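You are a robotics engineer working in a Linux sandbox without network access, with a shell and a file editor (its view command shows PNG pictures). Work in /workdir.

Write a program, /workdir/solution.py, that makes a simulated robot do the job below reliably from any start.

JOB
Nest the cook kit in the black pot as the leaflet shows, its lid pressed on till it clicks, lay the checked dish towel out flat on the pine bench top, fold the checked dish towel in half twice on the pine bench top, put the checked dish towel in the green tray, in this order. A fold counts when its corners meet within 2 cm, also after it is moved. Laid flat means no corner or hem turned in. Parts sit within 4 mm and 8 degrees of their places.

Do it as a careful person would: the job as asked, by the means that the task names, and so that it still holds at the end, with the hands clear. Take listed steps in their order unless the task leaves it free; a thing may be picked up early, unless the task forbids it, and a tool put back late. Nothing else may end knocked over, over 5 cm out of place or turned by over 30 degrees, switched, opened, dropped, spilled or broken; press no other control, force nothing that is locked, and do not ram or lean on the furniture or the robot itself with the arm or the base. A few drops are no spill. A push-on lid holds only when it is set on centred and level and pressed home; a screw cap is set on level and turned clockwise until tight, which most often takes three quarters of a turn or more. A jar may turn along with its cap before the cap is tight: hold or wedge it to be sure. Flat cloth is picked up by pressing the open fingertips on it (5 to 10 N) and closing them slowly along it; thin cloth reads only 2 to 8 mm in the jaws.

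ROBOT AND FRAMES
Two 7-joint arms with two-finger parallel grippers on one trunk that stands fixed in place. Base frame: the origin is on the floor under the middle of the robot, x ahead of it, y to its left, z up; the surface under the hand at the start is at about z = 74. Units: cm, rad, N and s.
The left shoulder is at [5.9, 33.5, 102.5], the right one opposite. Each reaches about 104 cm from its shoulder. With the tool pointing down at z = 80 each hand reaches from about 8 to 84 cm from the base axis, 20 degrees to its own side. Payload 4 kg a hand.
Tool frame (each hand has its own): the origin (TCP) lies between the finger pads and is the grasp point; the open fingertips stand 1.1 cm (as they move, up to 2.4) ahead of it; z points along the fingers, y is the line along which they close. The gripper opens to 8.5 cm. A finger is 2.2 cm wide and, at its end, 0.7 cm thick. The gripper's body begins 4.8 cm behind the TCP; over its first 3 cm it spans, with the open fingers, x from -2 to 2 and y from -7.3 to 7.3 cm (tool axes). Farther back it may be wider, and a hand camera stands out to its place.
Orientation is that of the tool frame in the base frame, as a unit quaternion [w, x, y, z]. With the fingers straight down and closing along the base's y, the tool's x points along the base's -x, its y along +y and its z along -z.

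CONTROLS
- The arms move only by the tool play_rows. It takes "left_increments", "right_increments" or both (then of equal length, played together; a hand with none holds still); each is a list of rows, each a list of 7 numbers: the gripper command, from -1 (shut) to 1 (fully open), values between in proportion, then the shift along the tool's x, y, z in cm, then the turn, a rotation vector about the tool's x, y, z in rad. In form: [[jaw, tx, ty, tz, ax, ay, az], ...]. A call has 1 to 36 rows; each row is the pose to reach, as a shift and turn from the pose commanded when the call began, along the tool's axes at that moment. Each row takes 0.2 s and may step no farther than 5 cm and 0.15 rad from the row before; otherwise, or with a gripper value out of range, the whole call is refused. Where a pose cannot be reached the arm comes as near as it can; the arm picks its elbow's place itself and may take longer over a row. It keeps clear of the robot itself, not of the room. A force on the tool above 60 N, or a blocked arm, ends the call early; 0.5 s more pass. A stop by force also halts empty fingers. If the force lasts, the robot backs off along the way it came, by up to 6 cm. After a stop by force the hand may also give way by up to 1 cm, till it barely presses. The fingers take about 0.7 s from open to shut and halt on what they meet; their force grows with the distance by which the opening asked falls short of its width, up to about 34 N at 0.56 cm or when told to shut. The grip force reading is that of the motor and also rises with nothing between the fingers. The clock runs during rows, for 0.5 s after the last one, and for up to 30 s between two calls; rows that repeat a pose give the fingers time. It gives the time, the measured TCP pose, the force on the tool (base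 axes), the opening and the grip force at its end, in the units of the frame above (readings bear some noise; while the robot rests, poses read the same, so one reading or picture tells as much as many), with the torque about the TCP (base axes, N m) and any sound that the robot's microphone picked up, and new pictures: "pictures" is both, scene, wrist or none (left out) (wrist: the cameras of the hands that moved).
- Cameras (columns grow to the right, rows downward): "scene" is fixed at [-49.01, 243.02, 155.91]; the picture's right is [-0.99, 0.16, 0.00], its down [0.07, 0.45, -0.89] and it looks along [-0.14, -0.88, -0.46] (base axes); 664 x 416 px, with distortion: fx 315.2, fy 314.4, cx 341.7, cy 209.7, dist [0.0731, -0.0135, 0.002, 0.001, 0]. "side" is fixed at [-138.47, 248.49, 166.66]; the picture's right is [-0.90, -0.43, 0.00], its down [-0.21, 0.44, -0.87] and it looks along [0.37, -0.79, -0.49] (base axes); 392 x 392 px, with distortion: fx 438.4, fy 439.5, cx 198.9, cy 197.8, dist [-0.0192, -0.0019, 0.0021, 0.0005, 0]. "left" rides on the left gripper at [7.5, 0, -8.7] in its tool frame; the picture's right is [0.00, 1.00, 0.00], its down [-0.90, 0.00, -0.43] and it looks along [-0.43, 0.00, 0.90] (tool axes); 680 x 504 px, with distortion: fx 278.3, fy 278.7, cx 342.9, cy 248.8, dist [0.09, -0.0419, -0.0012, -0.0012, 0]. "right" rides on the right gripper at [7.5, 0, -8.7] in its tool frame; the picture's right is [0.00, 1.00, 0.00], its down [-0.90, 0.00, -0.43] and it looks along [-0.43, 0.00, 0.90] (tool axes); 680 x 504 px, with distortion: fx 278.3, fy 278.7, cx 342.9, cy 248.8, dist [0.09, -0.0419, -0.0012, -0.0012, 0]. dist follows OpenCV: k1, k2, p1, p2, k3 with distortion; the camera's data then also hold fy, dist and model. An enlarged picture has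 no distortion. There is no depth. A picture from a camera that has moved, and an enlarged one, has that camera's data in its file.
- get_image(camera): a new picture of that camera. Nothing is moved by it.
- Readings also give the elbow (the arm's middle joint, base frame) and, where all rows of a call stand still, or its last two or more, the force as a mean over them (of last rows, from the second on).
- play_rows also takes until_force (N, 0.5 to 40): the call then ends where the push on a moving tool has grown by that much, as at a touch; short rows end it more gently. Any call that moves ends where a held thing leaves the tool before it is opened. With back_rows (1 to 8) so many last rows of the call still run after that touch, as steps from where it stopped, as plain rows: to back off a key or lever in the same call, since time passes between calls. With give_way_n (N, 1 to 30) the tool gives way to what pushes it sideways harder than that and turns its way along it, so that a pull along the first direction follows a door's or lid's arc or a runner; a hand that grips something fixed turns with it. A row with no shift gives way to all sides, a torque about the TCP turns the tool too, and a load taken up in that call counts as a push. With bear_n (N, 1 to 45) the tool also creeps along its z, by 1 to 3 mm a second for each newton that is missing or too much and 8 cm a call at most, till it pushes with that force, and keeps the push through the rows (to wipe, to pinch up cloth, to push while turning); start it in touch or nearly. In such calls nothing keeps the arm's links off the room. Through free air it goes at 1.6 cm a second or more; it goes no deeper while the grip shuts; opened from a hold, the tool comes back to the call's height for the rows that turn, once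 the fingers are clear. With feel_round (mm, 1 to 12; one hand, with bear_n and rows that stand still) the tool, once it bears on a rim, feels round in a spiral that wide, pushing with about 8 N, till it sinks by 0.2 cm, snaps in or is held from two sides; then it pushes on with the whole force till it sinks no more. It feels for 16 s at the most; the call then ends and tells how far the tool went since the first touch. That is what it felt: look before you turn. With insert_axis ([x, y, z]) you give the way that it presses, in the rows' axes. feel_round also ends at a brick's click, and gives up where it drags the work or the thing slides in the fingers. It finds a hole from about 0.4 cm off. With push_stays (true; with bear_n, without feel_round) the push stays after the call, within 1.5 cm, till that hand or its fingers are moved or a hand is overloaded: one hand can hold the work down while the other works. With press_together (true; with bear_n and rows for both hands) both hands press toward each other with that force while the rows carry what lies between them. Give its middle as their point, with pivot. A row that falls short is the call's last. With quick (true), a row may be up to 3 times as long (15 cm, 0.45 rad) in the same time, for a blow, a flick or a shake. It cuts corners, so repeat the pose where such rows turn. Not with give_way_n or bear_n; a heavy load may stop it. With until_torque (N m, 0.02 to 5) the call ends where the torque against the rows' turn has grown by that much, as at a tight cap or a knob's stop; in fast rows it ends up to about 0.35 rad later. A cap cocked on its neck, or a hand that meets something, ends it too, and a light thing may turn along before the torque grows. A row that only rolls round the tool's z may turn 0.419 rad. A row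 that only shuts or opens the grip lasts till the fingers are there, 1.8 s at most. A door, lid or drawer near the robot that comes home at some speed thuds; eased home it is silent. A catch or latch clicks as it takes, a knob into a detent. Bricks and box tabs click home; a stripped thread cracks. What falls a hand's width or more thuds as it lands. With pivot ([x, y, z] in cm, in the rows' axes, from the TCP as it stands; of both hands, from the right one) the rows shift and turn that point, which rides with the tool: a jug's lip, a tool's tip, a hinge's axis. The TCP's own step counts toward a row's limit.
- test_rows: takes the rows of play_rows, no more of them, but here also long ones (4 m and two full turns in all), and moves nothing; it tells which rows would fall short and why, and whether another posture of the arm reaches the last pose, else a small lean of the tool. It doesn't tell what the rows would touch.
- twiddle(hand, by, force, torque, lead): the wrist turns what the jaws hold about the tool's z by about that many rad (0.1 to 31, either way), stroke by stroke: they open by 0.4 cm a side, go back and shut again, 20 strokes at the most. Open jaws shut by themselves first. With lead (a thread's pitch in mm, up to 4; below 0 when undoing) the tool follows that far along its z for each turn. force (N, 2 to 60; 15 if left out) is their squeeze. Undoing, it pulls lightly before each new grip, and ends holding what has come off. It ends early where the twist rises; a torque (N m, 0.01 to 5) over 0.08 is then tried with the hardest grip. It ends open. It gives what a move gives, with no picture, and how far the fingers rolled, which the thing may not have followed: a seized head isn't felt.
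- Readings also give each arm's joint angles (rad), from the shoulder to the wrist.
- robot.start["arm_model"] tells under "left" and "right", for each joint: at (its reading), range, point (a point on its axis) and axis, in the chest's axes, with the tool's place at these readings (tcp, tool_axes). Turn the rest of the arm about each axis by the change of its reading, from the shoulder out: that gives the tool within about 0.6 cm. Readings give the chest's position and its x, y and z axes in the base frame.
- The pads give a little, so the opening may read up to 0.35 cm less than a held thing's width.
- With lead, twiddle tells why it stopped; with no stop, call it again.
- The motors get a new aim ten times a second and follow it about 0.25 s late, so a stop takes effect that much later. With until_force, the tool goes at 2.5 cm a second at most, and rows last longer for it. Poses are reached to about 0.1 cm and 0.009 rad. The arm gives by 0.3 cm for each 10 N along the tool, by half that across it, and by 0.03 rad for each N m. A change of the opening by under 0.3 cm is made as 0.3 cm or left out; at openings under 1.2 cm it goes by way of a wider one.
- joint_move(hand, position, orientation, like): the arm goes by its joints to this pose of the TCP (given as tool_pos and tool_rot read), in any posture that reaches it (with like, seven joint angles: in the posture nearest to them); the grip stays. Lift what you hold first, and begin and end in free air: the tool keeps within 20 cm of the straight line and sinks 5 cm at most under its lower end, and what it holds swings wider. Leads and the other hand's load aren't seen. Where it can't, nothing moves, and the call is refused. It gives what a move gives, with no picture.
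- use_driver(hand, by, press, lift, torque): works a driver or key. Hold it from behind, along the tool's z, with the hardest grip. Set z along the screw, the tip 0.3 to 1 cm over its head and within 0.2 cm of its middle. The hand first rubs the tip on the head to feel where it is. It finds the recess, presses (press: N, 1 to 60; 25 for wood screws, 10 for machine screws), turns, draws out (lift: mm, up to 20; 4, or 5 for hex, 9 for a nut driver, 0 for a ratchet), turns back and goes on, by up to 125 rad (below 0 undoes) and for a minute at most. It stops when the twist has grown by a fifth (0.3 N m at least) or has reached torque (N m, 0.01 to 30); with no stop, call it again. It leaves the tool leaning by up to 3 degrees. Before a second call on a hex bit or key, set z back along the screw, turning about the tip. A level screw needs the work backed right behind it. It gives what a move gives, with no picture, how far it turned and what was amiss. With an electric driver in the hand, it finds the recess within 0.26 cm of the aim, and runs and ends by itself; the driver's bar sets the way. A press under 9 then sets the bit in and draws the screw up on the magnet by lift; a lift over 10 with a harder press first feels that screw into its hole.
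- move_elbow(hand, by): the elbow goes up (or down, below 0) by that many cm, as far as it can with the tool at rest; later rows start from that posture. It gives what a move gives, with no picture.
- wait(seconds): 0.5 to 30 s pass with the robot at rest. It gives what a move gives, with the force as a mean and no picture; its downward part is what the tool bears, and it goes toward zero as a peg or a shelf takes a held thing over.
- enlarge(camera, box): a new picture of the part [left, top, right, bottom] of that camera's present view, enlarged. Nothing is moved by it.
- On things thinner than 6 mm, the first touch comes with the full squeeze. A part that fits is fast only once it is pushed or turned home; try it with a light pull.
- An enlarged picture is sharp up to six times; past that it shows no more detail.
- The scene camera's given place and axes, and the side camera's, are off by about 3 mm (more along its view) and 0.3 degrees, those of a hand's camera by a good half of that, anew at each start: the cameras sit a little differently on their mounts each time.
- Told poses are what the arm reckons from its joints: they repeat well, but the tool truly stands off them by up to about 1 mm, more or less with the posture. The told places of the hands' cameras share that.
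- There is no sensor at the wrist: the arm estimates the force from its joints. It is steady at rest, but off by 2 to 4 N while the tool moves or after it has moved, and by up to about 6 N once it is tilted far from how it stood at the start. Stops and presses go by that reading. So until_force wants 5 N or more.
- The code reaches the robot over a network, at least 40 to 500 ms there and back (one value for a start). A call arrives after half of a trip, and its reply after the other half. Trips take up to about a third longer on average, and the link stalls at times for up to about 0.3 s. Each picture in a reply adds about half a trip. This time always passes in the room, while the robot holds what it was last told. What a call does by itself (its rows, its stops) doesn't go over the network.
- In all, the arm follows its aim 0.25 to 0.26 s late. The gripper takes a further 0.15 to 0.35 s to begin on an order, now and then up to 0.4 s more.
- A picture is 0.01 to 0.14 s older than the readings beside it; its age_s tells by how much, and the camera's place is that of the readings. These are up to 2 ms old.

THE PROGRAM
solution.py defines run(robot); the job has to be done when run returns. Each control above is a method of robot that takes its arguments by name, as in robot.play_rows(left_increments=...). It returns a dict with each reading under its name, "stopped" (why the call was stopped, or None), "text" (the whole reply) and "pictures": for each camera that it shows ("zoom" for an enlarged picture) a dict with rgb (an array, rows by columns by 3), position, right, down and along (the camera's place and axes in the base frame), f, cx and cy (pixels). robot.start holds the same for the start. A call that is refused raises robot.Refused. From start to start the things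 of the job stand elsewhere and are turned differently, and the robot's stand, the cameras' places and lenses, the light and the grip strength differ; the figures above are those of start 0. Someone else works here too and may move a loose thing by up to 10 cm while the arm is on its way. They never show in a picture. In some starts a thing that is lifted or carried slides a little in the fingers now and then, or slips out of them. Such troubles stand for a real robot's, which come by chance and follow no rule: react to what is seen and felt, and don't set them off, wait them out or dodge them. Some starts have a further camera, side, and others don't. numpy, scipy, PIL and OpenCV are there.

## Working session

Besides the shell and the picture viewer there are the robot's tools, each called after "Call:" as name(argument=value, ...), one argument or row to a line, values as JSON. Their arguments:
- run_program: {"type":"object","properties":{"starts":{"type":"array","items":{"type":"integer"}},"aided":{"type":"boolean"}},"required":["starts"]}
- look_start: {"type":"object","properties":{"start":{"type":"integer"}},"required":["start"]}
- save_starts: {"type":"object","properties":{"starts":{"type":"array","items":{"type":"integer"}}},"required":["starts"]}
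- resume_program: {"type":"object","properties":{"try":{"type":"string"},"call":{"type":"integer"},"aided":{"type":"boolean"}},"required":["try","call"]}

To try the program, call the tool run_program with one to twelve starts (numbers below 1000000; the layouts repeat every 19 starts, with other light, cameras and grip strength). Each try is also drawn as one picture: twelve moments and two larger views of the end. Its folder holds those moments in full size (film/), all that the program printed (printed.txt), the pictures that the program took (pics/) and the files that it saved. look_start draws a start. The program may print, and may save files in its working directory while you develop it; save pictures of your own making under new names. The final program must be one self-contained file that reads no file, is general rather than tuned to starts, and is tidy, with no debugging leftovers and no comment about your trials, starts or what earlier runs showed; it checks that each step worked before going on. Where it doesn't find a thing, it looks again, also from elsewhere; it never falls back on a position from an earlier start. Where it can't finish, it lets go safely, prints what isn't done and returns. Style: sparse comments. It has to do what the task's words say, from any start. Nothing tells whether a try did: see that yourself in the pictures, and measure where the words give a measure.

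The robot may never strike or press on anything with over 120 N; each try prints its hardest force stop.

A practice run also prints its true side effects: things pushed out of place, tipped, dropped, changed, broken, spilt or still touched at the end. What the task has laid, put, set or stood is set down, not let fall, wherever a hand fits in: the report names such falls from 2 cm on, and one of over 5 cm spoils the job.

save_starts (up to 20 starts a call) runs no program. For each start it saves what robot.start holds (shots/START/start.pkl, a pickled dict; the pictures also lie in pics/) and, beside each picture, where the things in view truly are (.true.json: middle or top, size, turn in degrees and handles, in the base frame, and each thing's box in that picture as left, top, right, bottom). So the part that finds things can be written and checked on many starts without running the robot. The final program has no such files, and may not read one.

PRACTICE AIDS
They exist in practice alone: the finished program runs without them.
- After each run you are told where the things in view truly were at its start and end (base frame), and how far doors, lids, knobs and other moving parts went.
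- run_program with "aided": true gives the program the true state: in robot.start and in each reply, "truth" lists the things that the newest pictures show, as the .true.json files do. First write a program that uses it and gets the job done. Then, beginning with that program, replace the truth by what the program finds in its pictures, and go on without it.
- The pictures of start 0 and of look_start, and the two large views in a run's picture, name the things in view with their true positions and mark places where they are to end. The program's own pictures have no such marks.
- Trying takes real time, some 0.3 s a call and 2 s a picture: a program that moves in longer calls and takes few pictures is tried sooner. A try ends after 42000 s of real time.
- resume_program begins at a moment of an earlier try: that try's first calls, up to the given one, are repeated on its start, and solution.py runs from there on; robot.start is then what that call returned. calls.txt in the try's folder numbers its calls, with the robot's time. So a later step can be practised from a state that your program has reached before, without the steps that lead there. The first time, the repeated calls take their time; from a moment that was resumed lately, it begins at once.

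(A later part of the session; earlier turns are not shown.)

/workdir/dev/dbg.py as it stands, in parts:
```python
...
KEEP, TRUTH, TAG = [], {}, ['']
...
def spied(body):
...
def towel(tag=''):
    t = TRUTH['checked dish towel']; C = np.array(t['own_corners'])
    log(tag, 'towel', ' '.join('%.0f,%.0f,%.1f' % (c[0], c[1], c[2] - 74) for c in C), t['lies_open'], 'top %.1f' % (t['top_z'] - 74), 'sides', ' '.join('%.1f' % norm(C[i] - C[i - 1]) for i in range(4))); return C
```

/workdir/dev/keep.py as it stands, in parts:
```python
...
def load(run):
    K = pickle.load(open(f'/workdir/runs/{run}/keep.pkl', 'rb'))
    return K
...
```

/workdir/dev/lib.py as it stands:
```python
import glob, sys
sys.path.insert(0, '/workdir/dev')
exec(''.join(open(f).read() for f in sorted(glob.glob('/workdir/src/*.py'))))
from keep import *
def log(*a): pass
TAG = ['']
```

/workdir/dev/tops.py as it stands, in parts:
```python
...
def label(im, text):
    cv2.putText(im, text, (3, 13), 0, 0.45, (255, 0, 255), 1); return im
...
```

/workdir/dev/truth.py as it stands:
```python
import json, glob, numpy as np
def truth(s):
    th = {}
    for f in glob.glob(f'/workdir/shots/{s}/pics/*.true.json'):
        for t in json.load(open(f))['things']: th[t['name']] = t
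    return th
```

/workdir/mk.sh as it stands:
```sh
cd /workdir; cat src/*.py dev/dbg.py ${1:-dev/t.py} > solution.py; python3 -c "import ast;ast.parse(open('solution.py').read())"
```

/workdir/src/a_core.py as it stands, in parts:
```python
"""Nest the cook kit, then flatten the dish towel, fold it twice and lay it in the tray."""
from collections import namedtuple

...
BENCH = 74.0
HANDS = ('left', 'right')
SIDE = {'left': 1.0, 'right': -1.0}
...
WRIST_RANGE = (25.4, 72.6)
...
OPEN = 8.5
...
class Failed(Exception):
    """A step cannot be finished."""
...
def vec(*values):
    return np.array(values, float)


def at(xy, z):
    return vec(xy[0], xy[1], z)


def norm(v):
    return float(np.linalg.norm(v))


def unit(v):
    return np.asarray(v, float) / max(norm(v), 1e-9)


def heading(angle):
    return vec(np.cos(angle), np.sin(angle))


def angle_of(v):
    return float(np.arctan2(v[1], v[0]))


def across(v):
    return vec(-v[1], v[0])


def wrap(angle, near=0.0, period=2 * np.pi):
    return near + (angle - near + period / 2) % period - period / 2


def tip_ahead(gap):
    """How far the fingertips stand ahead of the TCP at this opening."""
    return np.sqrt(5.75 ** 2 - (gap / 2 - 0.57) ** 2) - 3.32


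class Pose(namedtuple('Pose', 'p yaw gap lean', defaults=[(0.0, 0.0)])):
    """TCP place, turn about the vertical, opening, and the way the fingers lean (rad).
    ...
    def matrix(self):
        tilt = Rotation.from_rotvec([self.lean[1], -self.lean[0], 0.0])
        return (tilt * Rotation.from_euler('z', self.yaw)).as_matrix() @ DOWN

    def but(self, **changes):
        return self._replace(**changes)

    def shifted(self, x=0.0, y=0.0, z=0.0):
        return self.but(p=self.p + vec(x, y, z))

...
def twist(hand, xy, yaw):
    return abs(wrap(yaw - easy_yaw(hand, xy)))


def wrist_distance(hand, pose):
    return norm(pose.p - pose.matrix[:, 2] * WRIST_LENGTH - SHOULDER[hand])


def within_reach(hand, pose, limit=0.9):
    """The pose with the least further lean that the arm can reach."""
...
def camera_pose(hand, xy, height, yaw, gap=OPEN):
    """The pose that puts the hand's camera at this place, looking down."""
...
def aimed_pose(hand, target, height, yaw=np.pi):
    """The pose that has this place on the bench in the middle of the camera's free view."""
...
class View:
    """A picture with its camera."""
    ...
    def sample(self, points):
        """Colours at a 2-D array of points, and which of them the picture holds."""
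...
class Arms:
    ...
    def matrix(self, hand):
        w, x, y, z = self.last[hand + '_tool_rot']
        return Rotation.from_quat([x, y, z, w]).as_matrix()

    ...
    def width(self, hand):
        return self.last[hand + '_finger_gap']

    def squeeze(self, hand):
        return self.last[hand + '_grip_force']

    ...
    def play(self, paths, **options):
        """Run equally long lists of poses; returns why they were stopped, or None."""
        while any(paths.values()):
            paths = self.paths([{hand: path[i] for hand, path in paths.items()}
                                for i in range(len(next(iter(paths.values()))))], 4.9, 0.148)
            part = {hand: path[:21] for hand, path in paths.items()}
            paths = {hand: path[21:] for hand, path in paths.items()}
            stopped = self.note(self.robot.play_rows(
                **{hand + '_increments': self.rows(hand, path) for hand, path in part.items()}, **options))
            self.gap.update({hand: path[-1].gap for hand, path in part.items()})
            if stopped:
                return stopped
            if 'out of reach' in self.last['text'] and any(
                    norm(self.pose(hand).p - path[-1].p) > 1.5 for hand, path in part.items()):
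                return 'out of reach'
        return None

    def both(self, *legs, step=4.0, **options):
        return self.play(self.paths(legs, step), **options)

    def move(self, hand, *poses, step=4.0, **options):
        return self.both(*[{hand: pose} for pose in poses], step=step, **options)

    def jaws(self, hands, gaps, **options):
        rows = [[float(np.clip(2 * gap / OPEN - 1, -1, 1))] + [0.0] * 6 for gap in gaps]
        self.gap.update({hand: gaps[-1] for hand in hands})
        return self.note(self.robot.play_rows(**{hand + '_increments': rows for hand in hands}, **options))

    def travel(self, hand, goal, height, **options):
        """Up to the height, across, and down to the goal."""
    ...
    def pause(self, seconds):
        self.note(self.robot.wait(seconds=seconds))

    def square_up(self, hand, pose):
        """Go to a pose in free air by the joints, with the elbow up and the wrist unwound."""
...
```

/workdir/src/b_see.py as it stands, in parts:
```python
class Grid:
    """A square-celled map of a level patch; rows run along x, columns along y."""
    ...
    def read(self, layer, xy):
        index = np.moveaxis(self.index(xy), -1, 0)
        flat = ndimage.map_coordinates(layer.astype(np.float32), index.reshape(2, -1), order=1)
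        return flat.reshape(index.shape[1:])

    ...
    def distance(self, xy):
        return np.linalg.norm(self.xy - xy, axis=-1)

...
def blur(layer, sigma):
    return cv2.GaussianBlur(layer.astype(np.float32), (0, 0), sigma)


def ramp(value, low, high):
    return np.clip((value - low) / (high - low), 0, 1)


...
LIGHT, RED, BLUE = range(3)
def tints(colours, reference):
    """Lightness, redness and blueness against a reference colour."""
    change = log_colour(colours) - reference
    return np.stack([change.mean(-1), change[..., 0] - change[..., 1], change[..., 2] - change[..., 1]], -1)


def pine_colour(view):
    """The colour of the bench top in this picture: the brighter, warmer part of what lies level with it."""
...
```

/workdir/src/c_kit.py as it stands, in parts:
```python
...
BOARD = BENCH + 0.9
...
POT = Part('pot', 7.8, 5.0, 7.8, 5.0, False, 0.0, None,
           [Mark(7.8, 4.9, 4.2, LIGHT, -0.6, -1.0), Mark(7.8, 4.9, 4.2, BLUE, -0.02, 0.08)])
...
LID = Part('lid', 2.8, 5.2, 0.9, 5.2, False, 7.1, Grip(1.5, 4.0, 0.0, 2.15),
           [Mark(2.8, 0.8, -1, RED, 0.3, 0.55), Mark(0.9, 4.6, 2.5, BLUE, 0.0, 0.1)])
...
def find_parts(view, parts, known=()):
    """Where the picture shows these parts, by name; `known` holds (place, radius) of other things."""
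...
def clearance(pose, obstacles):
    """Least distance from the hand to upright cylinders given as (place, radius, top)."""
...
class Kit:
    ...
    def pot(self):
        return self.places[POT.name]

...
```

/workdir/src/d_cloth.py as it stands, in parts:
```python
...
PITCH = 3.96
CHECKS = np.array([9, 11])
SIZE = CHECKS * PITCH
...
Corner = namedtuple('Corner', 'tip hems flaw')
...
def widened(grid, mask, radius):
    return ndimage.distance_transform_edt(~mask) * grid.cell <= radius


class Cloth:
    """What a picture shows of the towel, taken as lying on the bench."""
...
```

View /workdir/v/o.png

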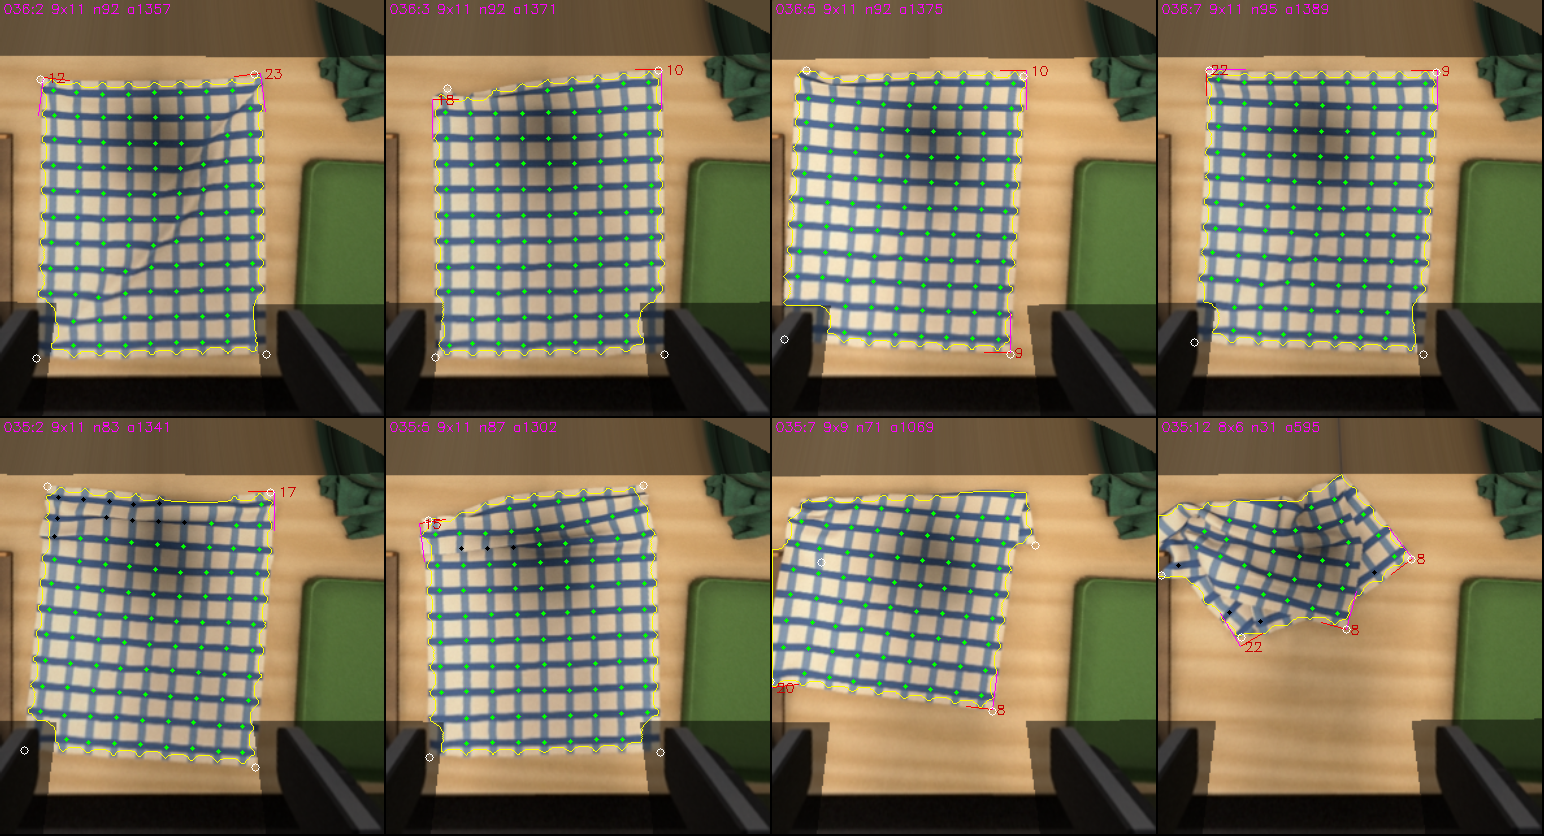

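```bash
cd /workdir && cat >> src/d_cloth.py <<'E'

    def short_stubs(self, lattice):
        """How many stripes end short of where the hem should be."""
        count = 0
        for rows in (lattice, lattice[::-1], lattice.swapaxes(0, 1), lattice.swapaxes(0, 1)[::-1]):
            outer = np.where(np.isnan(rows[0]), 2 * rows[1] - rows[2], rows[0])
            inner = np.where(np.isnan(rows[1]), (outer + rows[2]) / 2, rows[1])
            for end, before in zip(outer[1:-1], inner[1:-1]):
                way = unit(end - before)
                spots = end + 1.4 * way + np.outer([-0.4, 0.0, 0.4], across(way))
                count += not (np.isfinite(spots).all() and self.grid.read(self.blue, spots).max() > 0.5)
        return count

    def shift_from(self, earlier, place):
        """How far the cloth round this place has moved since an earlier picture, or None if it is unlike."""
        offsets = np.moveaxis(np.mgrid[-30:31, -30:31], 0, -1) * 0.2
        shared = self.grid.read(self.seen, place + offsets) > 0.99
        now = self.grid.read(blur(self.blue, 1.5), place + offsets)[shared]
        before = blur(earlier.blue, 1.0)
        shifts = np.moveaxis(np.mgrid[-8:9, -8:9], 0, -1).reshape(-1, 2) * 0.15
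        scores = [np.nan_to_num(np.corrcoef(now, earlier.grid.read(before, place + offsets[shared] - shift))[0, 1])
                  for shift in shifts]
        log('  shift', shifts[np.argmax(scores)], max(scores))
        return shifts[np.argmax(scores)] if max(scores) > 0.6 else None


def sheet_fit(lattice, cell):
    """The place of a lattice cell and the steps along columns and rows there, from the crossings round it."""
    cells = np.argwhere(np.isfinite(lattice[..., 0]))
    weight = np.exp(-np.linalg.norm(cells - cell, axis=1) / 0.8)[:, None]
    terms = np.column_stack([np.ones(len(cells)), cells - cell])
    return np.linalg.lstsq(terms * weight, lattice[tuple(cells.T)] * weight, rcond=None)[0]


def sheet_corners(lattice):
    """Where the corners of a whole lattice belong."""
    corners = []
    for signs in ((1, 1), (1, -1), (-1, 1), (-1, -1)):
        place, *steps = sheet_fit(lattice, np.where(np.array(signs) > 0, 0, CHECKS - 1))
        hems = tuple(sign * unit(step) for sign, step in zip(signs, steps))
        corners.append(Corner(place - PITCH / 2 * (hems[0] + hems[1]), hems, 0.27))
    return corners
E
cat > src/e_hands.py <<'E'


# ---------------------------------------------------------------- handling cloth

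# Two pinches on a level line: its middle, its direction from the right hand to the left, its length,
# and how far the fingers lean back toward cloth that trails behind it.
Line = namedtuple('Line', 'middle angle span tilt', defaults=[0.0])


class Upset(Exception):
    """The cloth has moved, was missed or has slipped."""


def tip_pose(hand, tip, yaw, gap, lean=(0.0, 0.0)):
    """The pose that has the fingertips at this place, leaning further if it must to reach."""
    pose = Pose(tip, yaw, gap, lean)
    for _ in range(2):
        pose = within_reach(hand, pose.but(p=tip - pose.matrix[:, 2] * tip_ahead(gap), lean=lean))
    return pose.but(p=tip - pose.matrix[:, 2] * tip_ahead(gap))


def pinch_pose(hand, place, yaw, gap, obstacles, slack=0.7, lean=0.0):
    """The nearest pose to this one that keeps both fingertips level on the bench; None if there is none."""
    choices = [(more, turn) for more in np.arange(-12, 13) * 0.05 for turn in np.linspace(-slack, slack, 15)]
    for more, turn in sorted(choices, key=lambda pair: abs(pair[0]) + abs(pair[1])):
        pose = Pose(at(place, BENCH + 0.2), yaw + turn, gap, (lean + more) * heading(yaw + turn))
        pose = pose.but(p=pose.p + vec(0, 0, 1.1 * abs(np.sin(lean + more))) - pose.matrix[:, 2] * tip_ahead(gap))
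        if WRIST_RANGE[0] <= wrist_distance(hand, pose) <= WRIST_RANGE[1] and clearance(pose, obstacles) > 0.8:
            return pose
    return None


def least_twisted(hand, angle, stations):
    """This angle or its opposite, whichever winds the wrist less at the stations (place, turn by then)."""
    return min((angle, angle + np.pi), key=lambda yaw: max(twist(hand, xy, yaw + turn) for xy, turn in stations))


class Fingers:
    """Pinches, carries and lays cloth."""

    def __init__(self, arms):
        self.arms = arms

    def tip(self, hand):
        pose = self.arms.pose(hand)
        return pose.p + pose.matrix[:, 2] * tip_ahead(self.arms.width(hand))

    def holding(self, hand):
        return self.arms.gap[hand] == 0 and self.arms.width(hand) > 0.08

    def stroke(self, hands, gap, press, rows):
        """Open or close steadily with the fingertips pressed on the bench."""
        paths = {}
        for hand in hands:
            here = self.arms.pose(hand)
            paths[hand] = [here.but(p=here.p - here.matrix[:, 2] * (tip_ahead(now) - tip_ahead(here.gap)), gap=now)
                           for now in [*np.linspace(here.gap, gap, rows + 1)[1:], gap]]
        self.arms.play(paths, bear_n=press)
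        self.arms.gap.update(dict.fromkeys(hands, gap))

    def pinch(self, poses, press):
        """Press the open fingertips on the cloth and close them along it; returns the hands that hold."""
        arms, hands = self.arms, list(poses)
        arms.both({hand: within_reach(hand, pose.shifted(z=3)) for hand, pose in poses.items()})
        arms.both({hand: pose.shifted(z=0.2) for hand, pose in poses.items()}, step=0.5, until_force=12)
        arms.play({hand: [arms.pose(hand).but(gap=pose.gap)] * 7 for hand, pose in poses.items()}, bear_n=press)
        self.stroke(hands, 0.0, press, 10)
        arms.both({hand: arms.pose(hand).shifted(z=0.4) for hand in hands})
        for _ in range(3):
            log('  pinched', *['%s %.2f/%.0f' % (hand[0], arms.width(hand), arms.squeeze(hand)) for hand in hands])
            weak = [hand for hand in hands if arms.squeeze(hand) < 15 and self.holding(hand)]
            if not weak:
                break
            arms.jaws(weak, [min(arms.width(hand) for hand in weak) + 0.5, 0.0, 0.0])
        return [hand for hand in hands if self.holding(hand)]

    def spread(self, hands, gap, wipes=None):
        """Let go on the bench, smoothing out what was pinched up, and lift the hands."""
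        arms = self.arms
        arms.jaws(hands, [0.0] * 4, bear_n=3)
        self.stroke(hands, gap, 3, 6)
        if wipes:
            arms.both({hand: arms.pose(hand).shifted(*wipes[hand]) for hand in hands}, step=0.5, bear_n=3)
        self.withdraw(hands)

    def withdraw(self, hands, rise=9.0):
        self.arms.both({hand: within_reach(hand, self.arms.pose(hand).shifted(z=rise)) for hand in hands}, step=2.5)

    def line(self):
        left, right = self.tip('left'), self.tip('right')
        return Line((left + right) / 2, wrap(angle_of(left - right), np.pi / 2), norm((left - right)[:2]))

    def check(self, hands, stopped):
        if not all(self.holding(hand) for hand in hands) or stopped and 'force on the tool changed' not in stopped:
            raise Upset(stopped)

    def lead(self, hand, *tips, turn=0.0, step=4.0):
        """Move one pinch through these places."""
        yaw = self.arms.pose(hand).yaw + turn
        self.check([hand], self.arms.move(hand, *[tip_pose(hand, tip, yaw, 0.0) for tip in tips], step=step))

    def carry(self, *lines, step=3.0, **options):
        """Move both pinches through these lines; the hands turn with the line."""
        here = self.line()
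        start = {hand: self.arms.pose(hand) for hand in HANDS}
        turns = {hand: start[hand].yaw - here.angle for hand in HANDS}
        slope = self.tip('left')[2] - here.middle[2]
        paths = {hand: [] for hand in HANDS}
        for goal in lines:
            swing = abs(goal.angle - here.angle)
            length = norm(goal.middle - here.middle) + (swing * here.span + abs(goal.span - here.span)) / 2
            count = int(np.ceil(max((length + abs(slope)) / step, (swing + abs(goal.tilt - here.tilt)) / 0.09, 1)))
            for t in np.arange(1, count + 1) / count:
                middle, angle, span, tilt = (a + (b - a) * t for a, b in zip(here, goal))
                for hand in HANDS:
                    tip = middle + SIDE[hand] * at(heading(angle) * span / 2, slope * (1 - t))
                    lean = tilt * across(heading(angle)) + self.splay(hand, angle, span)
                    paths[hand].append(tip_pose(hand, tip, angle + turns[hand], 0.0, lean))
            here, slope = goal, 0.0
        stopped = self.arms.play(paths, **options)
        self.check(HANDS, stopped)
        return stopped

    @staticmethod
    def splay(hand, angle, span):
        """The lean that keeps two hands apart when their pinches are close."""
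        return -SIDE[hand] * heading(angle) * 0.2 * ramp(span, 24, 19)

    def stretch(self, limit):
        """Draw the hands apart until the cloth between them is taut; returns their distance."""
        if self.carry(self.line()._replace(span=limit), step=0.5, until_force=7):
            self.carry(self.line()._replace(span=self.line().span - 0.9))
        return self.line().span
E
cat > src/f_bench.py <<'E'


# ---------------------------------------------------------------- the bench and the tray

TRAY_SIDE, TRAY_RIM, TRAY_FLOOR = 29.0, BENCH + 3.0, BENCH + 0.4
LANE = 54.0

Tray = namedtuple('Tray', 'centre turn')


def find_tray(view, pine):
    """The green tray's middle and turn, or None if the picture does not show all of it."""
    grid = Grid((5, -105), (95, 10), 0.2)
    points = grid.points(TRAY_RIM)
    colours, seen = view.sample(points)
    tint = tints(colours, pine)
    green = seen & (tint[..., BLUE] < -0.08) & (tint[..., RED] < -0.22)
    labels, _ = ndimage.label(ndimage.binary_opening(green, iterations=3))
    cells = grid.xy[labels == np.bincount(labels[labels > 0], minlength=2)[1:].argmax() + 1]
    if len(cells) * grid.cell ** 2 < 300:
        return None
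    centre, sides, degrees = cv2.minAreaRect(cells.astype(np.float32))
    log('  tray', centre, sides, wrap(degrees, 0, 90), 'true', TRUTH.get('camp tray', {}).get('top'), TRUTH.get('camp tray', {}).get('yaw'))
    if max(abs(side - TRAY_SIDE) for side in sides) > 2.2:
        return None
    return Tray(vec(*centre), wrap(np.radians(degrees), 0.0, np.pi / 2))


def darkening(view, pine, grid, axis):
    """The change of lightness across each line of the grid, as a median along the line."""
    colours, seen = view.sample(grid.points(BENCH))
    light = np.where(seen, tints(colours, pine)[..., LIGHT], np.nan)
    change = np.roll(light, -3, axis) - np.roll(light, 3, axis)
    profile = np.median(np.nan_to_num(change), axis=1 - axis)
    profile[:3] = profile[-3:] = 0
    return ndimage.uniform_filter1d(profile, 3)


class Bench:
    """Knows the free part of the bench top, and slides the tray out of it and back."""

    def __init__(self, arms, pot):
        self.arms, self.pot = arms, pot
        self.pine = {}
        self.home = None

    def place(self, out, right):
        """A place given from the bench's near edge and from the kit board's right edge."""
        return vec(self.edge + out, self.board - right)

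    def look(self, hand, target, height, yaw=np.pi):
        self.arms.travel(hand, aimed_pose(hand, target, height, yaw), 92)
        view = self.arms.look(hand)
        self.pine.setdefault(hand, pine_colour(view))
        return view

    def survey(self):
        """Find the bench's near edge and the board's right edge."""
        for target in (vec(38, -14), vec(32, -4), vec(44, -22)):
            view = self.look('right', self.pot * vec(0, 1) + target, 122)
            grid = Grid((10, self.pot[1] - 34), (45, self.pot[1] - 6), 0.25)
            rise = darkening(view, self.pine['right'], grid, 0)
            self.edge = grid.xy[rise.argmax(), 0, 0]
            grid = Grid((self.edge + 6, self.pot[1] - 26), (self.edge + 34, self.pot[1] + 10), 0.25)
            fall = -darkening(view, self.pine['right'], grid, 1)
            self.board = grid.xy[0, np.argmax(fall > 0.6 * fall.max()) + 2, 1]
            log('bench', self.edge, self.board, rise.max(), fall.max())
            if min(rise.max(), fall.max()) > 0.15:
                return
        raise Failed('the free part of the bench is not found')

    def locate_tray(self, guess):
        for offset in ((0, 0), (0, 0), (0, -12), (8, 10), (-6, 0)):
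            view = self.look('right', guess + offset, 120)
            tray = find_tray(view, self.pine['right'])
            if tray and norm(tray.centre - guess - offset) < 5:
                return tray
            guess = tray.centre if tray else guess
        raise Failed('the tray is not found')

    @staticmethod
    def rim_grip(tray, gap):
        """The right hand's pose astride the middle of the tray's left rim."""
        rim = tray.centre + across(heading(tray.turn)) * (TRAY_SIDE / 2 - 0.2)
        return Pose(at(rim, TRAY_RIM - 1.6 + tip_ahead(0.0)), tray.turn + np.pi, gap)

    def slide_tray(self, guess, goal):
        """Take the tray by its rim and slide it to the goal; returns where it stood and where it stands."""
        arms, first = self.arms, None
        for _ in range(5):
            tray = self.locate_tray(guess)
            first = first or tray
            if norm(tray.centre - goal.centre) < 1.5 and abs(tray.turn - goal.turn) < 0.1:
                return first, tray
            grip, guess = self.rim_grip(tray, 3.5), tray.centre
            arms.travel('right', grip.shifted(z=3), 88)
            if not arms.move('right', grip, step=0.5, until_force=7):
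                arms.jaws(['right'], [0.0] * 2)
                log('  rim', arms.width('right'), arms.squeeze('right'))
                if 0.12 < arms.width('right') < 1.0:
                    stages = [Tray(tray.centre + (goal.centre - tray.centre) * vec(min(2 * t, 1), t),
                                   tray.turn + (goal.turn - tray.turn) * t) for t in (0.5, 1.0)]
                    arms.move('right', *[within_reach('right', self.rim_grip(stage, 0.0)) for stage in stages], step=1.5)
                    guess = goal.centre
                arms.jaws(['right'], [2.0] * 2)
            arms.move('right', within_reach('right', arms.pose('right').shifted(z=8)))
        raise Failed('the tray does not slide')

    def clear_lane(self):
        self.aside = Tray(self.place(TRAY_SIDE / 2 + 2.5, LANE + TRAY_SIDE / 2), 0.0)
        self.home, _ = self.slide_tray(self.place(20, 55), self.aside)

    def return_tray(self):
        return self.slide_tray(self.aside.centre, self.home)[1]
E
cat > src/g_towel.py <<'E'


# ---------------------------------------------------------------- the towel

# A pinch: where, the way its ridge runs, the opening, and the hand's turn and place later on.
Pinch = namedtuple('Pinch', 'place ridge gap stations slack lean', defaults=[(), 0.7, 0.0])


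class Towel:
    INSET = 3.0

    def __init__(self, arms, bench):
        self.arms, self.bench, self.fingers = arms, bench, Fingers(arms)
        self.place = bench.place
        self.obstacles = [(bench.pot, LID.radius, BOARD + LID.seat + 1.0), (bench.pot, 1.5, BOARD + 10.0)]

    # ------------------------------------------------------------ looking

    def cloth(self, hand, view, around=None):
        low, high = (self.place(-4, LANE + 10), self.place(56, -6)) if around is None else (around - 9, around + 9)
        return Cloth(view, self.bench.pine.setdefault(hand, pine_colour(view)), low, high, self.arms.width(hand))

    def park(self):
        self.arms.travel('left', within_reach('left', Pose(at(self.place(14, -18), 104), 2.4, OPEN)), 96)

    def look(self, target=None, height=130):
        """The towel from above, with both hands free."""
        self.park()
        target = self.place(25, 24) if target is None else target
        cloth = self.cloth('right', self.bench.look('right', target, height))
        towel(TAG[0])
        return cloth

    def in_lane(self, places, margin=2.5):
        out, right = (np.asarray(places) - self.place(0, 0)).T * vec(1, -1).reshape(2, *[1] * (np.ndim(places) - 1))
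        return (out > margin - 0.5) & (out < 50 - margin) & (right > margin) & (right < LANE - margin)

    # ------------------------------------------------------------ taking hold

    def pose_for(self, hand, pinch):
        yaw = least_twisted(hand, pinch.ridge, [(pinch.place, 0.0), *pinch.stations])
        lean = pinch.lean * np.cos(yaw - pinch.ridge)
        return pinch_pose(hand, pinch.place, yaw, pinch.gap, self.obstacles, pinch.slack, lean)

    def take(self, cloth, pinches, flat=True):
        """Pinch the cloth as it was seen; raises Upset if it has moved meanwhile or will not be held."""
        arms = self.arms
        poses = {hand: self.pose_for(hand, pinch) for hand, pinch in pinches.items()}
        if any(pose is None for pose in poses.values()):
            raise Upset('out of reach')
        arms.both(*[{hand: within_reach(hand, pose.shifted(z=rise)) for hand, pose in poses.items()} for rise in (16, 8)])
        for hand, pinch in pinches.items():
            near = self.cloth(hand, arms.look(hand), pinch.place)
            shift = near.shift_from(cloth, pinch.place) if flat else np.zeros(2)
            if shift is None or near.grid.read(widened(near.grid, near.mask, 1.5), pinch.place[None])[0] < 0.5:
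                raise Upset('moved')
            poses[hand] = poses[hand].shifted(*shift)
        for attempt in range(3):
            for hand in self.fingers.pinch(poses, 9 + attempt):
                del poses[hand]
            if not poses:
                return
            gap = max(pose.gap for pose in poses.values())
            self.fingers.spread(list(poses), gap)
            poses = {hand: pose.but(gap=gap + 0.6) for hand, pose in poses.items()}
        raise Upset('missed')

    def corner_pinch(self, corner, stations=()):
        inward = unit(corner.hems[0] + corner.hems[1])
        return Pinch(corner.tip + self.INSET * inward, angle_of(inward), 4.0, stations)

    def tip_pinch(self, cloth, outward, stations=()):
        """A pinch at the cloth's farthest tip this way."""
        points = cloth.points[self.in_lane(cloth.points, 1.0)]
        if len(points) < 200:
            raise Upset('not in view')
        tip = points[np.argmax(points @ outward)]
        inward = unit(points[np.linalg.norm(points - tip, axis=1) < 7].mean(0) - tip)
        return Pinch(tip + 2.6 * inward, angle_of(inward), 5.0, stations)

    def put_down(self):
        """Lay whatever is still held in the lane, and free both hands."""
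        arms, fingers = self.arms, self.fingers
        holders = [hand for hand in HANDS if fingers.holding(hand)]
        if holders and max(fingers.tip(hand)[2] for hand in holders) < BENCH + 2:
            fingers.spread(holders, 4.0)
            holders = []
        for hand in HANDS:
            if hand not in holders[-1:]:
                arms.jaws([hand], [OPEN])
                arms.travel(hand, within_reach(hand, Pose(at(self.place(18, 26 - 44 * SIDE[hand]), 108), np.pi, OPEN)), 96)
        for hand in holders[-1:]:
            start, end = self.place(24, 26 + 10 * SIDE[hand]), self.place(18, 26 - 16 * SIDE[hand])
            yaw = arms.pose(hand).yaw
            tips = at(fingers.tip(hand), 116), at(start, 122), at(end, BENCH + 8), at(end, BENCH + 2)
            for tip in tips:
                arms.move(hand, tip_pose(hand, tip, yaw, 0.0))
            arms.jaws([hand], [5.0] * 2)
            fingers.withdraw([hand], 14)

    # ------------------------------------------------------------ laying it flat

    def hand_over(self, holder):
        """Trail the hanging towel across the bench, take its last tip with the other hand, and stretch it."""
        arms, fingers, side = self.arms, self.fingers, SIDE[holder]
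        other = HANDS[holder == 'left']
        arms.travel(other, within_reach(other, Pose(at(self.place(22, 24 + 40 * side), 112), np.pi, OPEN)), 96)
        start, end = self.place(15, 24 + 8 * side), self.place(15, 23 - 39 * side)
        turn = wrap(np.pi / 2 - arms.pose(holder).yaw, 0.0, np.pi)
        if twist(holder, end, arms.pose(holder).yaw + turn) > 2.5:
            turn = 0.0
        fingers.lead(holder, at(fingers.tip(holder) * 0.5 + at(start, 0) * 0.5, 108), at(start, 127), turn=turn)
        arms.pause(0.8)
        fingers.lead(holder, at((start + end) / 2, 103), at(end, 96), step=2.5)
        TAG[0] = 'tip'
        cloth = self.cloth(other, self.bench.look(other, self.place(16, 26), 108))
        towel('tip')
        self.take(cloth, {other: self.tip_pinch(cloth, vec(0, -side))}, flat=False)
        fingers.carry(Line(at(self.place(20, 25.5), 108), np.pi / 2, 27.0))
        return fingers.stretch(norm(SIZE) - 6.5)

    def shake_out(self, cloth):
        """From any heap: get two opposite corners, then two neighbouring ones, and lay the towel by those."""
        arms, fingers = self.arms, self.fingers
        corners = [corner for corner in cloth.corners() if self.in_lane(corner.tip) and corner.flaw < 0.15]
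        pinches = [self.corner_pinch(corner) for corner in corners]
        pinches += [self.tip_pinch(cloth, heading(angle)) for angle in np.pi / 2 + self.random.normal(0, 0.4) + np.arange(6)]
        pinches = [pinch for pinch in pinches if self.pose_for('left', pinch) is not None]
        if not pinches:
            raise Upset('out of reach')
        arms.travel('right', within_reach('right', Pose(at(self.place(22, 64), 112), np.pi, OPEN)), 96)
        self.take(cloth, {'left': pinches[0]}, flat=False)
        for holder in ('left', 'right', 'left'):
            span = self.hand_over(holder)
            log('span', span); towel('stretched')
            if span > 45:
                break
            fingers.carry(fingers.line()._replace(span=26.0))
            arms.jaws([holder], [5.0] * 2)
        else:
            raise Upset('tangled')
        fingers.carry(Line(at(self.place(40, 25.5), 107), np.pi / 2, span - 0.5))
        arms.pause(0.8)
        fingers.carry(*[Line(at(self.place(out, 25.5), z), np.pi / 2, span - 0.5) for out, z in ((22, 87), (7, 79))], step=2.5)
        arms.jaws(['left'], [5.0] * 2)
        fingers.withdraw(['left'], 14)
        TAG[0] = 'tips'
        cloth = self.cloth('left', self.bench.look('left', self.place(26, 24), 112))
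        towel('tips')
        held, stations = fingers.tip('right')[:2], [(self.place(0, 6), 0.7), (self.place(36, 6), 0.7)]
        corners = [corner for corner in cloth.corners() if corner.tip[0] > held[0] + 12 and self.in_lane(corner.tip)]
        log('  tips', [c.flaw for c in corners])
        if corners:
            corner = min(corners, key=lambda c: c.flaw - 0.004 * norm(c.tip - held))
            pinch, hem = self.corner_pinch(corner, stations), np.argmax(np.array(corner.hems) @ (held - corner.tip))
        else:
            pinch = self.tip_pinch(cloth, vec(1, 0.2), stations)
            hem = int(norm(pinch.place - held) > 35)
        self.take(cloth, {'left': pinch}, flat=bool(corners))
        self.lay(hem, 1)

    def lay(self, hem, way):
        """Hang the towel from the held hem and draw it onto the bench, away from the robot (way 1) or toward it."""
        fingers = self.fingers
        right, depth = 4.5 + SIZE[hem] / 2, SIZE[1 - hem]

        def line(out, rise, span):
            return Line(at(self.place(out, right), BENCH + rise), np.pi / 2, span)

        fingers.carry(line(24, depth - 6, min(fingers.line().span, SIZE[hem] - 9)))
        span = fingers.stretch(SIZE[hem] - 6.3)
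        log('  lay', hem, way, span)
        if way > 0:
            end = depth - 3.5
            fingers.carry(line(12, depth + 2, span), line(-4, depth + 2, span), line(-4, depth - 7, span))
        else:
            end = 6.0
            fingers.carry(line(36, depth + 2, span), line(48, depth + 1, span))
            self.arms.pause(1.0)
        fingers.carry(line(end - 11 * way, 8, span), line(end - 2 * way, 2, span), line(end, 0.6, span + 0.3), step=2.0)
        fingers.spread(HANDS, 4.3, {hand: (2.5 * way, 2.2 * SIDE[hand]) for hand in HANDS})

    def best_hem(self, corners):
        """The two neighbouring corners to lay the towel by: (hem, way, pinches), or None."""
        options = []
        for a, b in permutations(corners, 2):
            for hem in (0, 1):
                along, length = unit(b.tip - a.tip), norm(b.tip - a.tip)
                inward = a.hems[1 - hem] + b.hems[1 - hem]
                if min(a.hems[hem] @ along, -b.hems[hem] @ along) < 0.8 or norm(inward) < 1.4 \
                        or not 0.72 < length / SIZE[hem] < 1.06:
                    continue
                way, turn = np.sign(across(along) @ -inward), wrap(np.pi / 2 - angle_of(-along))
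                stations = [(self.place(out, 6), turn) for out in (0, 40)], [(self.place(out, 38), turn) for out in (0, 40)]
                pinches = {hand: self.corner_pinch(*pair) for hand, pair in zip(HANDS, zip((a, b), stations))}
                if abs(turn) < (2.0 if way > 0 else 1.0) and all(
                        self.in_lane(pinch.place, 2.0) and self.pose_for(hand, pinch) for hand, pinch in pinches.items()):
                    cost = a.flaw + b.flaw + 0.03 * abs(turn) + 0.25 * (way < 0) + 0.12 * hem + self.random.normal(0, 0.02)
                    options.append((cost, hem, way, pinches))
        return min(options, key=lambda option: option[0])[1:] if options else None

    def lay_flat(self):
        """Lay the towel out until it lies flat with its long hems away from the robot."""
        self.random = np.random.default_rng(0)
        for attempt in range(24):
            TAG[0] = 'state'
            cloth = self.look()
            lattice, corners = cloth.lattice(), cloth.corners()
            log('  sees', lattice.shape[:2], np.isfinite(lattice[..., 0]).sum(), [c.flaw for c in corners])
            if lattice.shape[:2] == tuple(CHECKS):
                corners = [min([c for c in corners if norm(c.tip - spare.tip) < 2.5] + [spare], key=lambda c: c.flaw)
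                           for spare in sheet_corners(lattice)]
                faults = np.isnan(lattice[..., 0]).sum() + 2 * cloth.short_stubs(lattice)
                log('  faults', faults, cloth.short_stubs(lattice), [c.flaw for c in corners])
                if faults <= 3 and max(c.flaw for c in corners) < 0.16 + 0.01 * attempt and abs(corners[0].hems[1][0]) > 0.85:
                    return cloth, lattice
            try:
                choice = self.best_hem(corners)
                if choice:
                    self.take(cloth, choice[2])
                    self.lay(*choice[:2])
                else:
                    self.shake_out(cloth)
            except Upset as upset:
                log('UPSET', upset)
                self.put_down()
        raise Failed('the towel does not lie flat')

    # ------------------------------------------------------------ folding

    def fold(self, cloth, ends, gap, angle, way, middle, depth, tilt):
        """Lift the cloth by the two ends of its middle line and lay it down doubled, the crease at this angle."""
        arms, fingers = self.arms, self.fingers
        left, right = sorted(ends, key=lambda end: -end @ heading(angle))
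        ridge, span = angle_of(left - right), norm(left - right)
        turn, onward = wrap(angle - ridge), -way * across(heading(angle))
        self.take(cloth, {hand: Pinch(end, ridge, gap, [(middle, turn)], 0.15, float(fingers.splay(hand, 0.0, span)[0]))
                          for hand, end in zip(HANDS, (left, right))})
        here = fingers.line()

        def line(ahead, rise, lean=0.0):
            return Line(at(middle + onward * (ahead + depth / 2), BENCH + rise), angle, here.span, lean * way)

        fingers.carry(here._replace(middle=here.middle + vec(0, 0, depth - 2)), line(-depth - 6, depth + 3), step=2.5)
        arms.pause(1.0)
        fingers.carry(line(-depth - 6, depth - 1), line(-9, 4.5, tilt), line(-2, 1.2, tilt), line(0, 0.8 + 0.6 * tilt, tilt), step=1.5)
        towel('laid')
        arms.jaws(HANDS, [2.0] * 2)
        arms.both({hand: arms.pose(hand).shifted(*3.0 * onward) for hand in HANDS}, step=0.7)
        fingers.withdraw(HANDS)

    def fold_twice(self, cloth, lattice):
        TAG[0] = 'fold1'
        ends = [sheet_fit(lattice, (column, 5))[0] for column in (0, 8)]
        self.fold(cloth, ends, 4.5, np.radians(120), 1, self.place(27, 25), SIZE[1] / 2, VARIANT['tilt1'])
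        cloth = self.look(self.place(27, 25), 122)
        lattice = cloth.lattice()
        folds('fold1'); log('  sees', lattice.shape[:2], np.isfinite(lattice[..., 0]).sum())
        if lattice.shape[0] != 9 or lattice.shape[1] not in (5, 6):
            raise Upset('the first fold is askew')
        if (lattice[4, -1] - lattice[4, 0]) @ heading(np.radians(30)) < 0:
            lattice = lattice[:, ::-1]
        TAG[0] = 'fold2'
        ends = [sheet_fit(lattice, (4, row))[0] for row in (0.05, 4.45)]
        self.fold(cloth, ends, 6.0, np.radians(35), -1, self.place(25, 16), SIZE[0] / 2, VARIANT['tilt2'])
        cloth = self.look(self.place(25, 16), 112)
        folds('fold2')
        return cloth

    # ------------------------------------------------------------ into the tray

    def stow(self, cloth, tray):
        arms, fingers = self.arms, self.fingers
        TAG[0] = 'stow'
        centre, sides, degrees = cv2.minAreaRect(cloth.points.astype(np.float32))
        angle = wrap(np.radians(degrees), np.radians(125), np.pi / 2)
        depth = np.ptp(cloth.points @ heading(angle))
        log('  packet', sides, np.degrees(angle))
        goal = wrap(tray.turn, angle, np.pi / 2)
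        place = vec(*centre) + heading(angle) * (depth / 2 - VARIANT['inset'])
        self.take(cloth, {'right': Pinch(place, angle + VARIANT['ridge'], 6.0, [(tray.centre, goal - angle)], 0.15)})
        onward = heading(goal)
        fingers.lead('right', at(place, BENCH + 12), at(place, 98), step=2.0)
        fingers.lead('right', at(tray.centre - 10 * onward, 98), turn=goal - angle, step=2.5)
        arms.pause(1.0)
        fingers.lead('right', *[at(tray.centre + ahead * onward, z) for ahead, z in ((-10, 90.5), (3, 79.5), (7.5, 75.9))], step=1.2)
        arms.jaws(['right'], [1.5, 2.0, 3.0])
        fingers.withdraw(['right'])
        self.look(tray.centre, 112)
        folds('stowed')
E
sed -i 's/^from collections import namedtuple/from collections import namedtuple\nfrom itertools import permutations/' src/a_core.py
cat >> dev/dbg.py <<'E'
def folds(tag):
    C = np.array(TRUTH['checked dish towel']['own_corners'])
    D = {(i, j): norm(C[i] - C[j]) for i in range(4) for j in range(i)}
    near = sorted(D.values())
    if tag == 'fold1': log('RESULT', tag, '%.1f %.1f' % tuple(near[:2]), 'dz %.1f' % np.ptp(C[:, 2]))
    else: log('RESULT', tag, 'max %.1f' % near[-1], 'xy', np.round(C[np.argsort(C[:, 2])] - C.mean(0), 1).tolist())
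VARIANT = {}
E
cat > dev/t.py <<'E'

def body(robot):
    a = Arms(robot)
    k = int(abs(robot.start['right_tool_pos'][0]) * 100)
    VARIANT.update(tilt1=(0.0, 0.3)[k % 2], tilt2=(0.0, 0.65)[k // 2 % 2], inset=(3.0, 4.0)[k // 4 % 2], ridge=np.pi / 2); log(VARIANT)
    a.square_up('left', camera_pose('left', (56, 24), 126, np.pi)); a.square_up('right', camera_pose('right', (56, -36), 126, np.pi))
    view = a.look('left'); pot = find_parts(view, [POT])['pot']
    b = Bench(a, pot); b.pine['left'] = pine_colour(view); TAG[0] = 'bench'
    b.survey(); t = Towel(a, b); t.park(); b.clear_lane()
    cloth = t.fold_twice(*t.lay_flat())
    TAG[0] = 'tray'; tray = b.return_tray()
    t.stow(cloth, tray)

run = spied(body)
E
sh mk.sh && python3 - <<'E'
exec(open('/workdir/dev/lib.py').read())
TRUTH={}
def log(*a): print('   ',*[np.round(x,1) if isinstance(x,(tuple,np.ndarray,float)) else x for x in a])
from truth import truth
import pickle
for s in (10,29,20,31,36):
    p=pickle.load(open(f'shots/{s}/start.pkl','rb'))['pictures']['right']; t={**truth(s%19),**truth(s)}; v=View(p); pine=pine_colour(v)
    TRUTH=t; print(s,find_tray(v,pine) is not None)
    class A: pass
    b=Bench(None,np.array(t['black billy pot']['centre'][:2])); b.pine['right']=pine; b.look=lambda *a:v
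    try: b.survey()
    except Failed as e: print(e)
    print('   true',t['pine bench top']['top'][0]-39.5,t['cook kit board']['centre'][1]-14)
for E,B in ((22,2),(32,2),(22,17)):
    p=aimed_pose('right',vec(E+25,B-24),130); print(np.round(p.p,1),np.round(p.lean,2),round(wrist_distance('right',p),1))
E
```

```text
      tray [ 52.5 -47.6] [29.3 28.9] -10.3 true [52.7, -47.8, 74.4] -100.0
10 True
    bench 43.5 1.8 0.059838507 0.67263615
    bench 43.5 1.8 0.059838507 0.67263615
    bench 43.5 1.8 0.059838507 0.67263615
the free part of the bench is not found
   true 32.0 2.0
      tray [ 52.5 -47.5] [29.2 29. ] -10.3 true [52.7, -47.8, 74.4] -100.0
29 True
    bench 31.8 1.6 0.64134383 0.51831156
   true 32.0 2.0
      tray [ 47.  -41.3] [28.8 29.3] 13.2 true [47.2, -41.7, 74.4] -76.0
20 True
    bench 26.5 6.8 0.8771144 0.5767475
   true 27.0 7.0
      tray [ 45.4 -41.5] [29.8 28.9] -3.6 true [45.3, -42.5, 74.4] -94.0
31 True
    bench 27.0 11.6 0.67638355 0.51317567
   true 27.0 12.0
      tray [ 44.3 -39.9] [30.  28.9] -1.0 true [44.6, -40.4, 74.4] -91.0
36 True
    bench 26.8 11.8 0.631438 0.54662484
   true 27.0 12.0
[ 48.1 -22.  121.3] [0. 0.] 66.3
[ 57.4 -22.2 121.3] [0. 0.] 72.5
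[ 48.1  -7.  121.3] [0. 0.] 70.5
```

Call:
run_program(
  starts=[5,10],
  aided=true,
)

```text
start 5: the program ran to its end; ended at 615 s after 238 calls; force stops 0; side effects: none; picture: runs/037_start5/film.png
truly, at the start (base frame, cm): windscreen ring middle [51.1, 27.0, 77.7], turned -4.0 degrees; brass dish middle [27.6, 26.5, 75.9], turned 163.0 degrees; purple can stove middle [41.5, 29.5, 77.2], turned -90.0 degrees; orange flame cover middle [41.3, 12.5, 76.7], turned -90.0 degrees; white fuel measure middle [40.5, 21.2, 75.7], turned -90.0 degrees; billy lid middle [31.3, 15.0, 76.3], turned -90.0 degrees; checked dish towel middle [56.9, -13.4, 76.3], its own corners [[56.5, -27.1, 74.1], [52.6, -17.2, 74.1], [62.1, 0.4, 74.1], [63.4, -16.8, 74.6]], 19% lying open; pine bench top top [61.5, -15.5, 74.0], turned 90.0 degrees; camp tray top [41.6, -48.5, 74.4], turned -73.0 degrees; black billy pot middle [52.3, 13.8, 78.8], turned -90.0 degrees; cook kit board middle [42.5, 21.0, 75.0], turned -90.0 degrees; cook kit leaflet middle [88.2, -20.6, 87.3], turned -81.0 degrees
truly, at the end (base frame, cm): windscreen ring middle [50.8, 27.6, 77.7], turned -5.0 degrees; brass dish middle [27.3, 27.3, 75.9], turned 163.0 degrees; purple can stove middle [41.2, 30.2, 77.2], turned -90.0 degrees; orange flame cover middle [39.8, 14.6, 76.7], turned -91.0 degrees; billy lid middle [31.0, 15.7, 76.3], turned -90.0 degrees; checked dish towel middle [41.6, -45.6, 75.5], its own corners [[33.1, -56.1, 75.8], [37.6, -53.4, 74.9], [37.3, -57.7, 74.6], [34.1, -56.1, 74.5]], 23% lying open; pine bench top top [61.5, -15.5, 74.0], turned 90.0 degrees; camp tray top [41.5, -48.5, 74.4], turned -73.0 degrees; green tray middle [41.5, -48.5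, 75.5], turned -73.0 degrees; cook kit board middle [42.2, 21.7, 75.0], turned -90.0 degrees; black billy pot middle [51.9, 14.4, 78.8], turned -90.0 degrees; green camp t-shirt middle [71.1, -51.0, 77.5], its own corners (two of the hem, then the upper outer ends) [[79.2, -51.5, 74.2], [71.6, -53.3, 74.1], [69.5, -41.2, 74.1], [77.2, -58.3, 74.3]], the middle of its top edge [61.9, -45.7, 74.2], 17% lying open
truly, parts that move: brown kit box right side turns from 90 (shut) to 0 (open) degrees: 0 at the start, 0 to 0 on the way, 0 at the end; brown kit box lid turns from 90 (shut) to 0 (open) degrees: 0 at the start, 0 to 0 on the way, 0 at the end; brown kit box front wall turns from 90 (shut) to 0 (open) degrees: -0 at the start, -0 to -0 on the way, -0 at the end; brown kit box right front ear turns from 90 (shut) to 0 (open) degrees: -0 at the start, -0 to -0 on the way, -0 at the end

start 10: the program ran to its end; ended at 36 s after 16 calls; force stops 0; side effects: none; picture: runs/037_start10/film.png
truly, at the start (base frame, cm): windscreen ring middle [62.5, 23.5, 77.7], turned -90.0 degrees; brass dish middle [42.5, 22.7, 75.9], turned 88.0 degrees; purple can stove middle [51.5, 24.5, 77.2], turned -90.0 degrees; orange flame cover middle [51.8, 9.2, 76.7], turned 11.0 degrees; white fuel measure middle [50.5, 16.2, 75.7], turned -90.0 degrees; billy lid middle [41.3, 10.0, 76.3], turned -90.0 degrees; checked dish towel middle [61.7, -18.7, 76.1], its own corners [[62.0, -32.3, 74.1], [56.5, -22.7, 74.1], [66.5, -8.5, 74.1], [73.3, -15.3, 74.2]], 22% lying open; pine bench top top [71.5, -20.5, 74.0], turned 90.0 degrees; camp tray top [52.7, -47.8, 74.4], turned -100.0 degrees; cook kit board middle [52.5, 16.0, 75.0], turned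 -90.0 degrees; black billy pot middle [62.3, 8.8, 78.8], turned -90.0 degrees; green tray middle [52.7, -47.8, 75.5], turned -100.0 degrees
truly, at the end (base frame, cm): windscreen ring middle [62.5, 23.5, 77.7], turned -90.0 degrees; brass dish middle [42.5, 22.7, 75.9], turned 88.0 degrees; purple can stove middle [51.5, 24.5, 77.2], turned -90.0 degrees; orange flame cover middle [51.8, 9.2, 76.7], turned 11.0 degrees; white fuel measure middle [50.5, 16.2, 75.7], turned -90.0 degrees; billy lid middle [41.3, 10.0, 76.3], turned -90.0 degrees; checked dish towel middle [61.7, -18.7, 76.1], its own corners [[62.0, -32.3, 74.1], [56.5, -22.7, 74.1], [66.5, -8.5, 74.1], [73.3, -15.3, 74.2]], 22% lying open; pine bench top top [71.5, -20.5, 74.0], turned 90.0 degrees; camp tray top [52.7, -47.8, 74.4], turned -100.0 degrees; cook kit board middle [52.5, 16.0, 75.0], turned -90.0 degrees; green tray middle [52.7, -47.8, 75.5], turned -100.0 degrees; black billy pot middle [62.3, 8.8, 78.8], turned -90.0 degrees
<run_path>.Failed: the tray is not found
```

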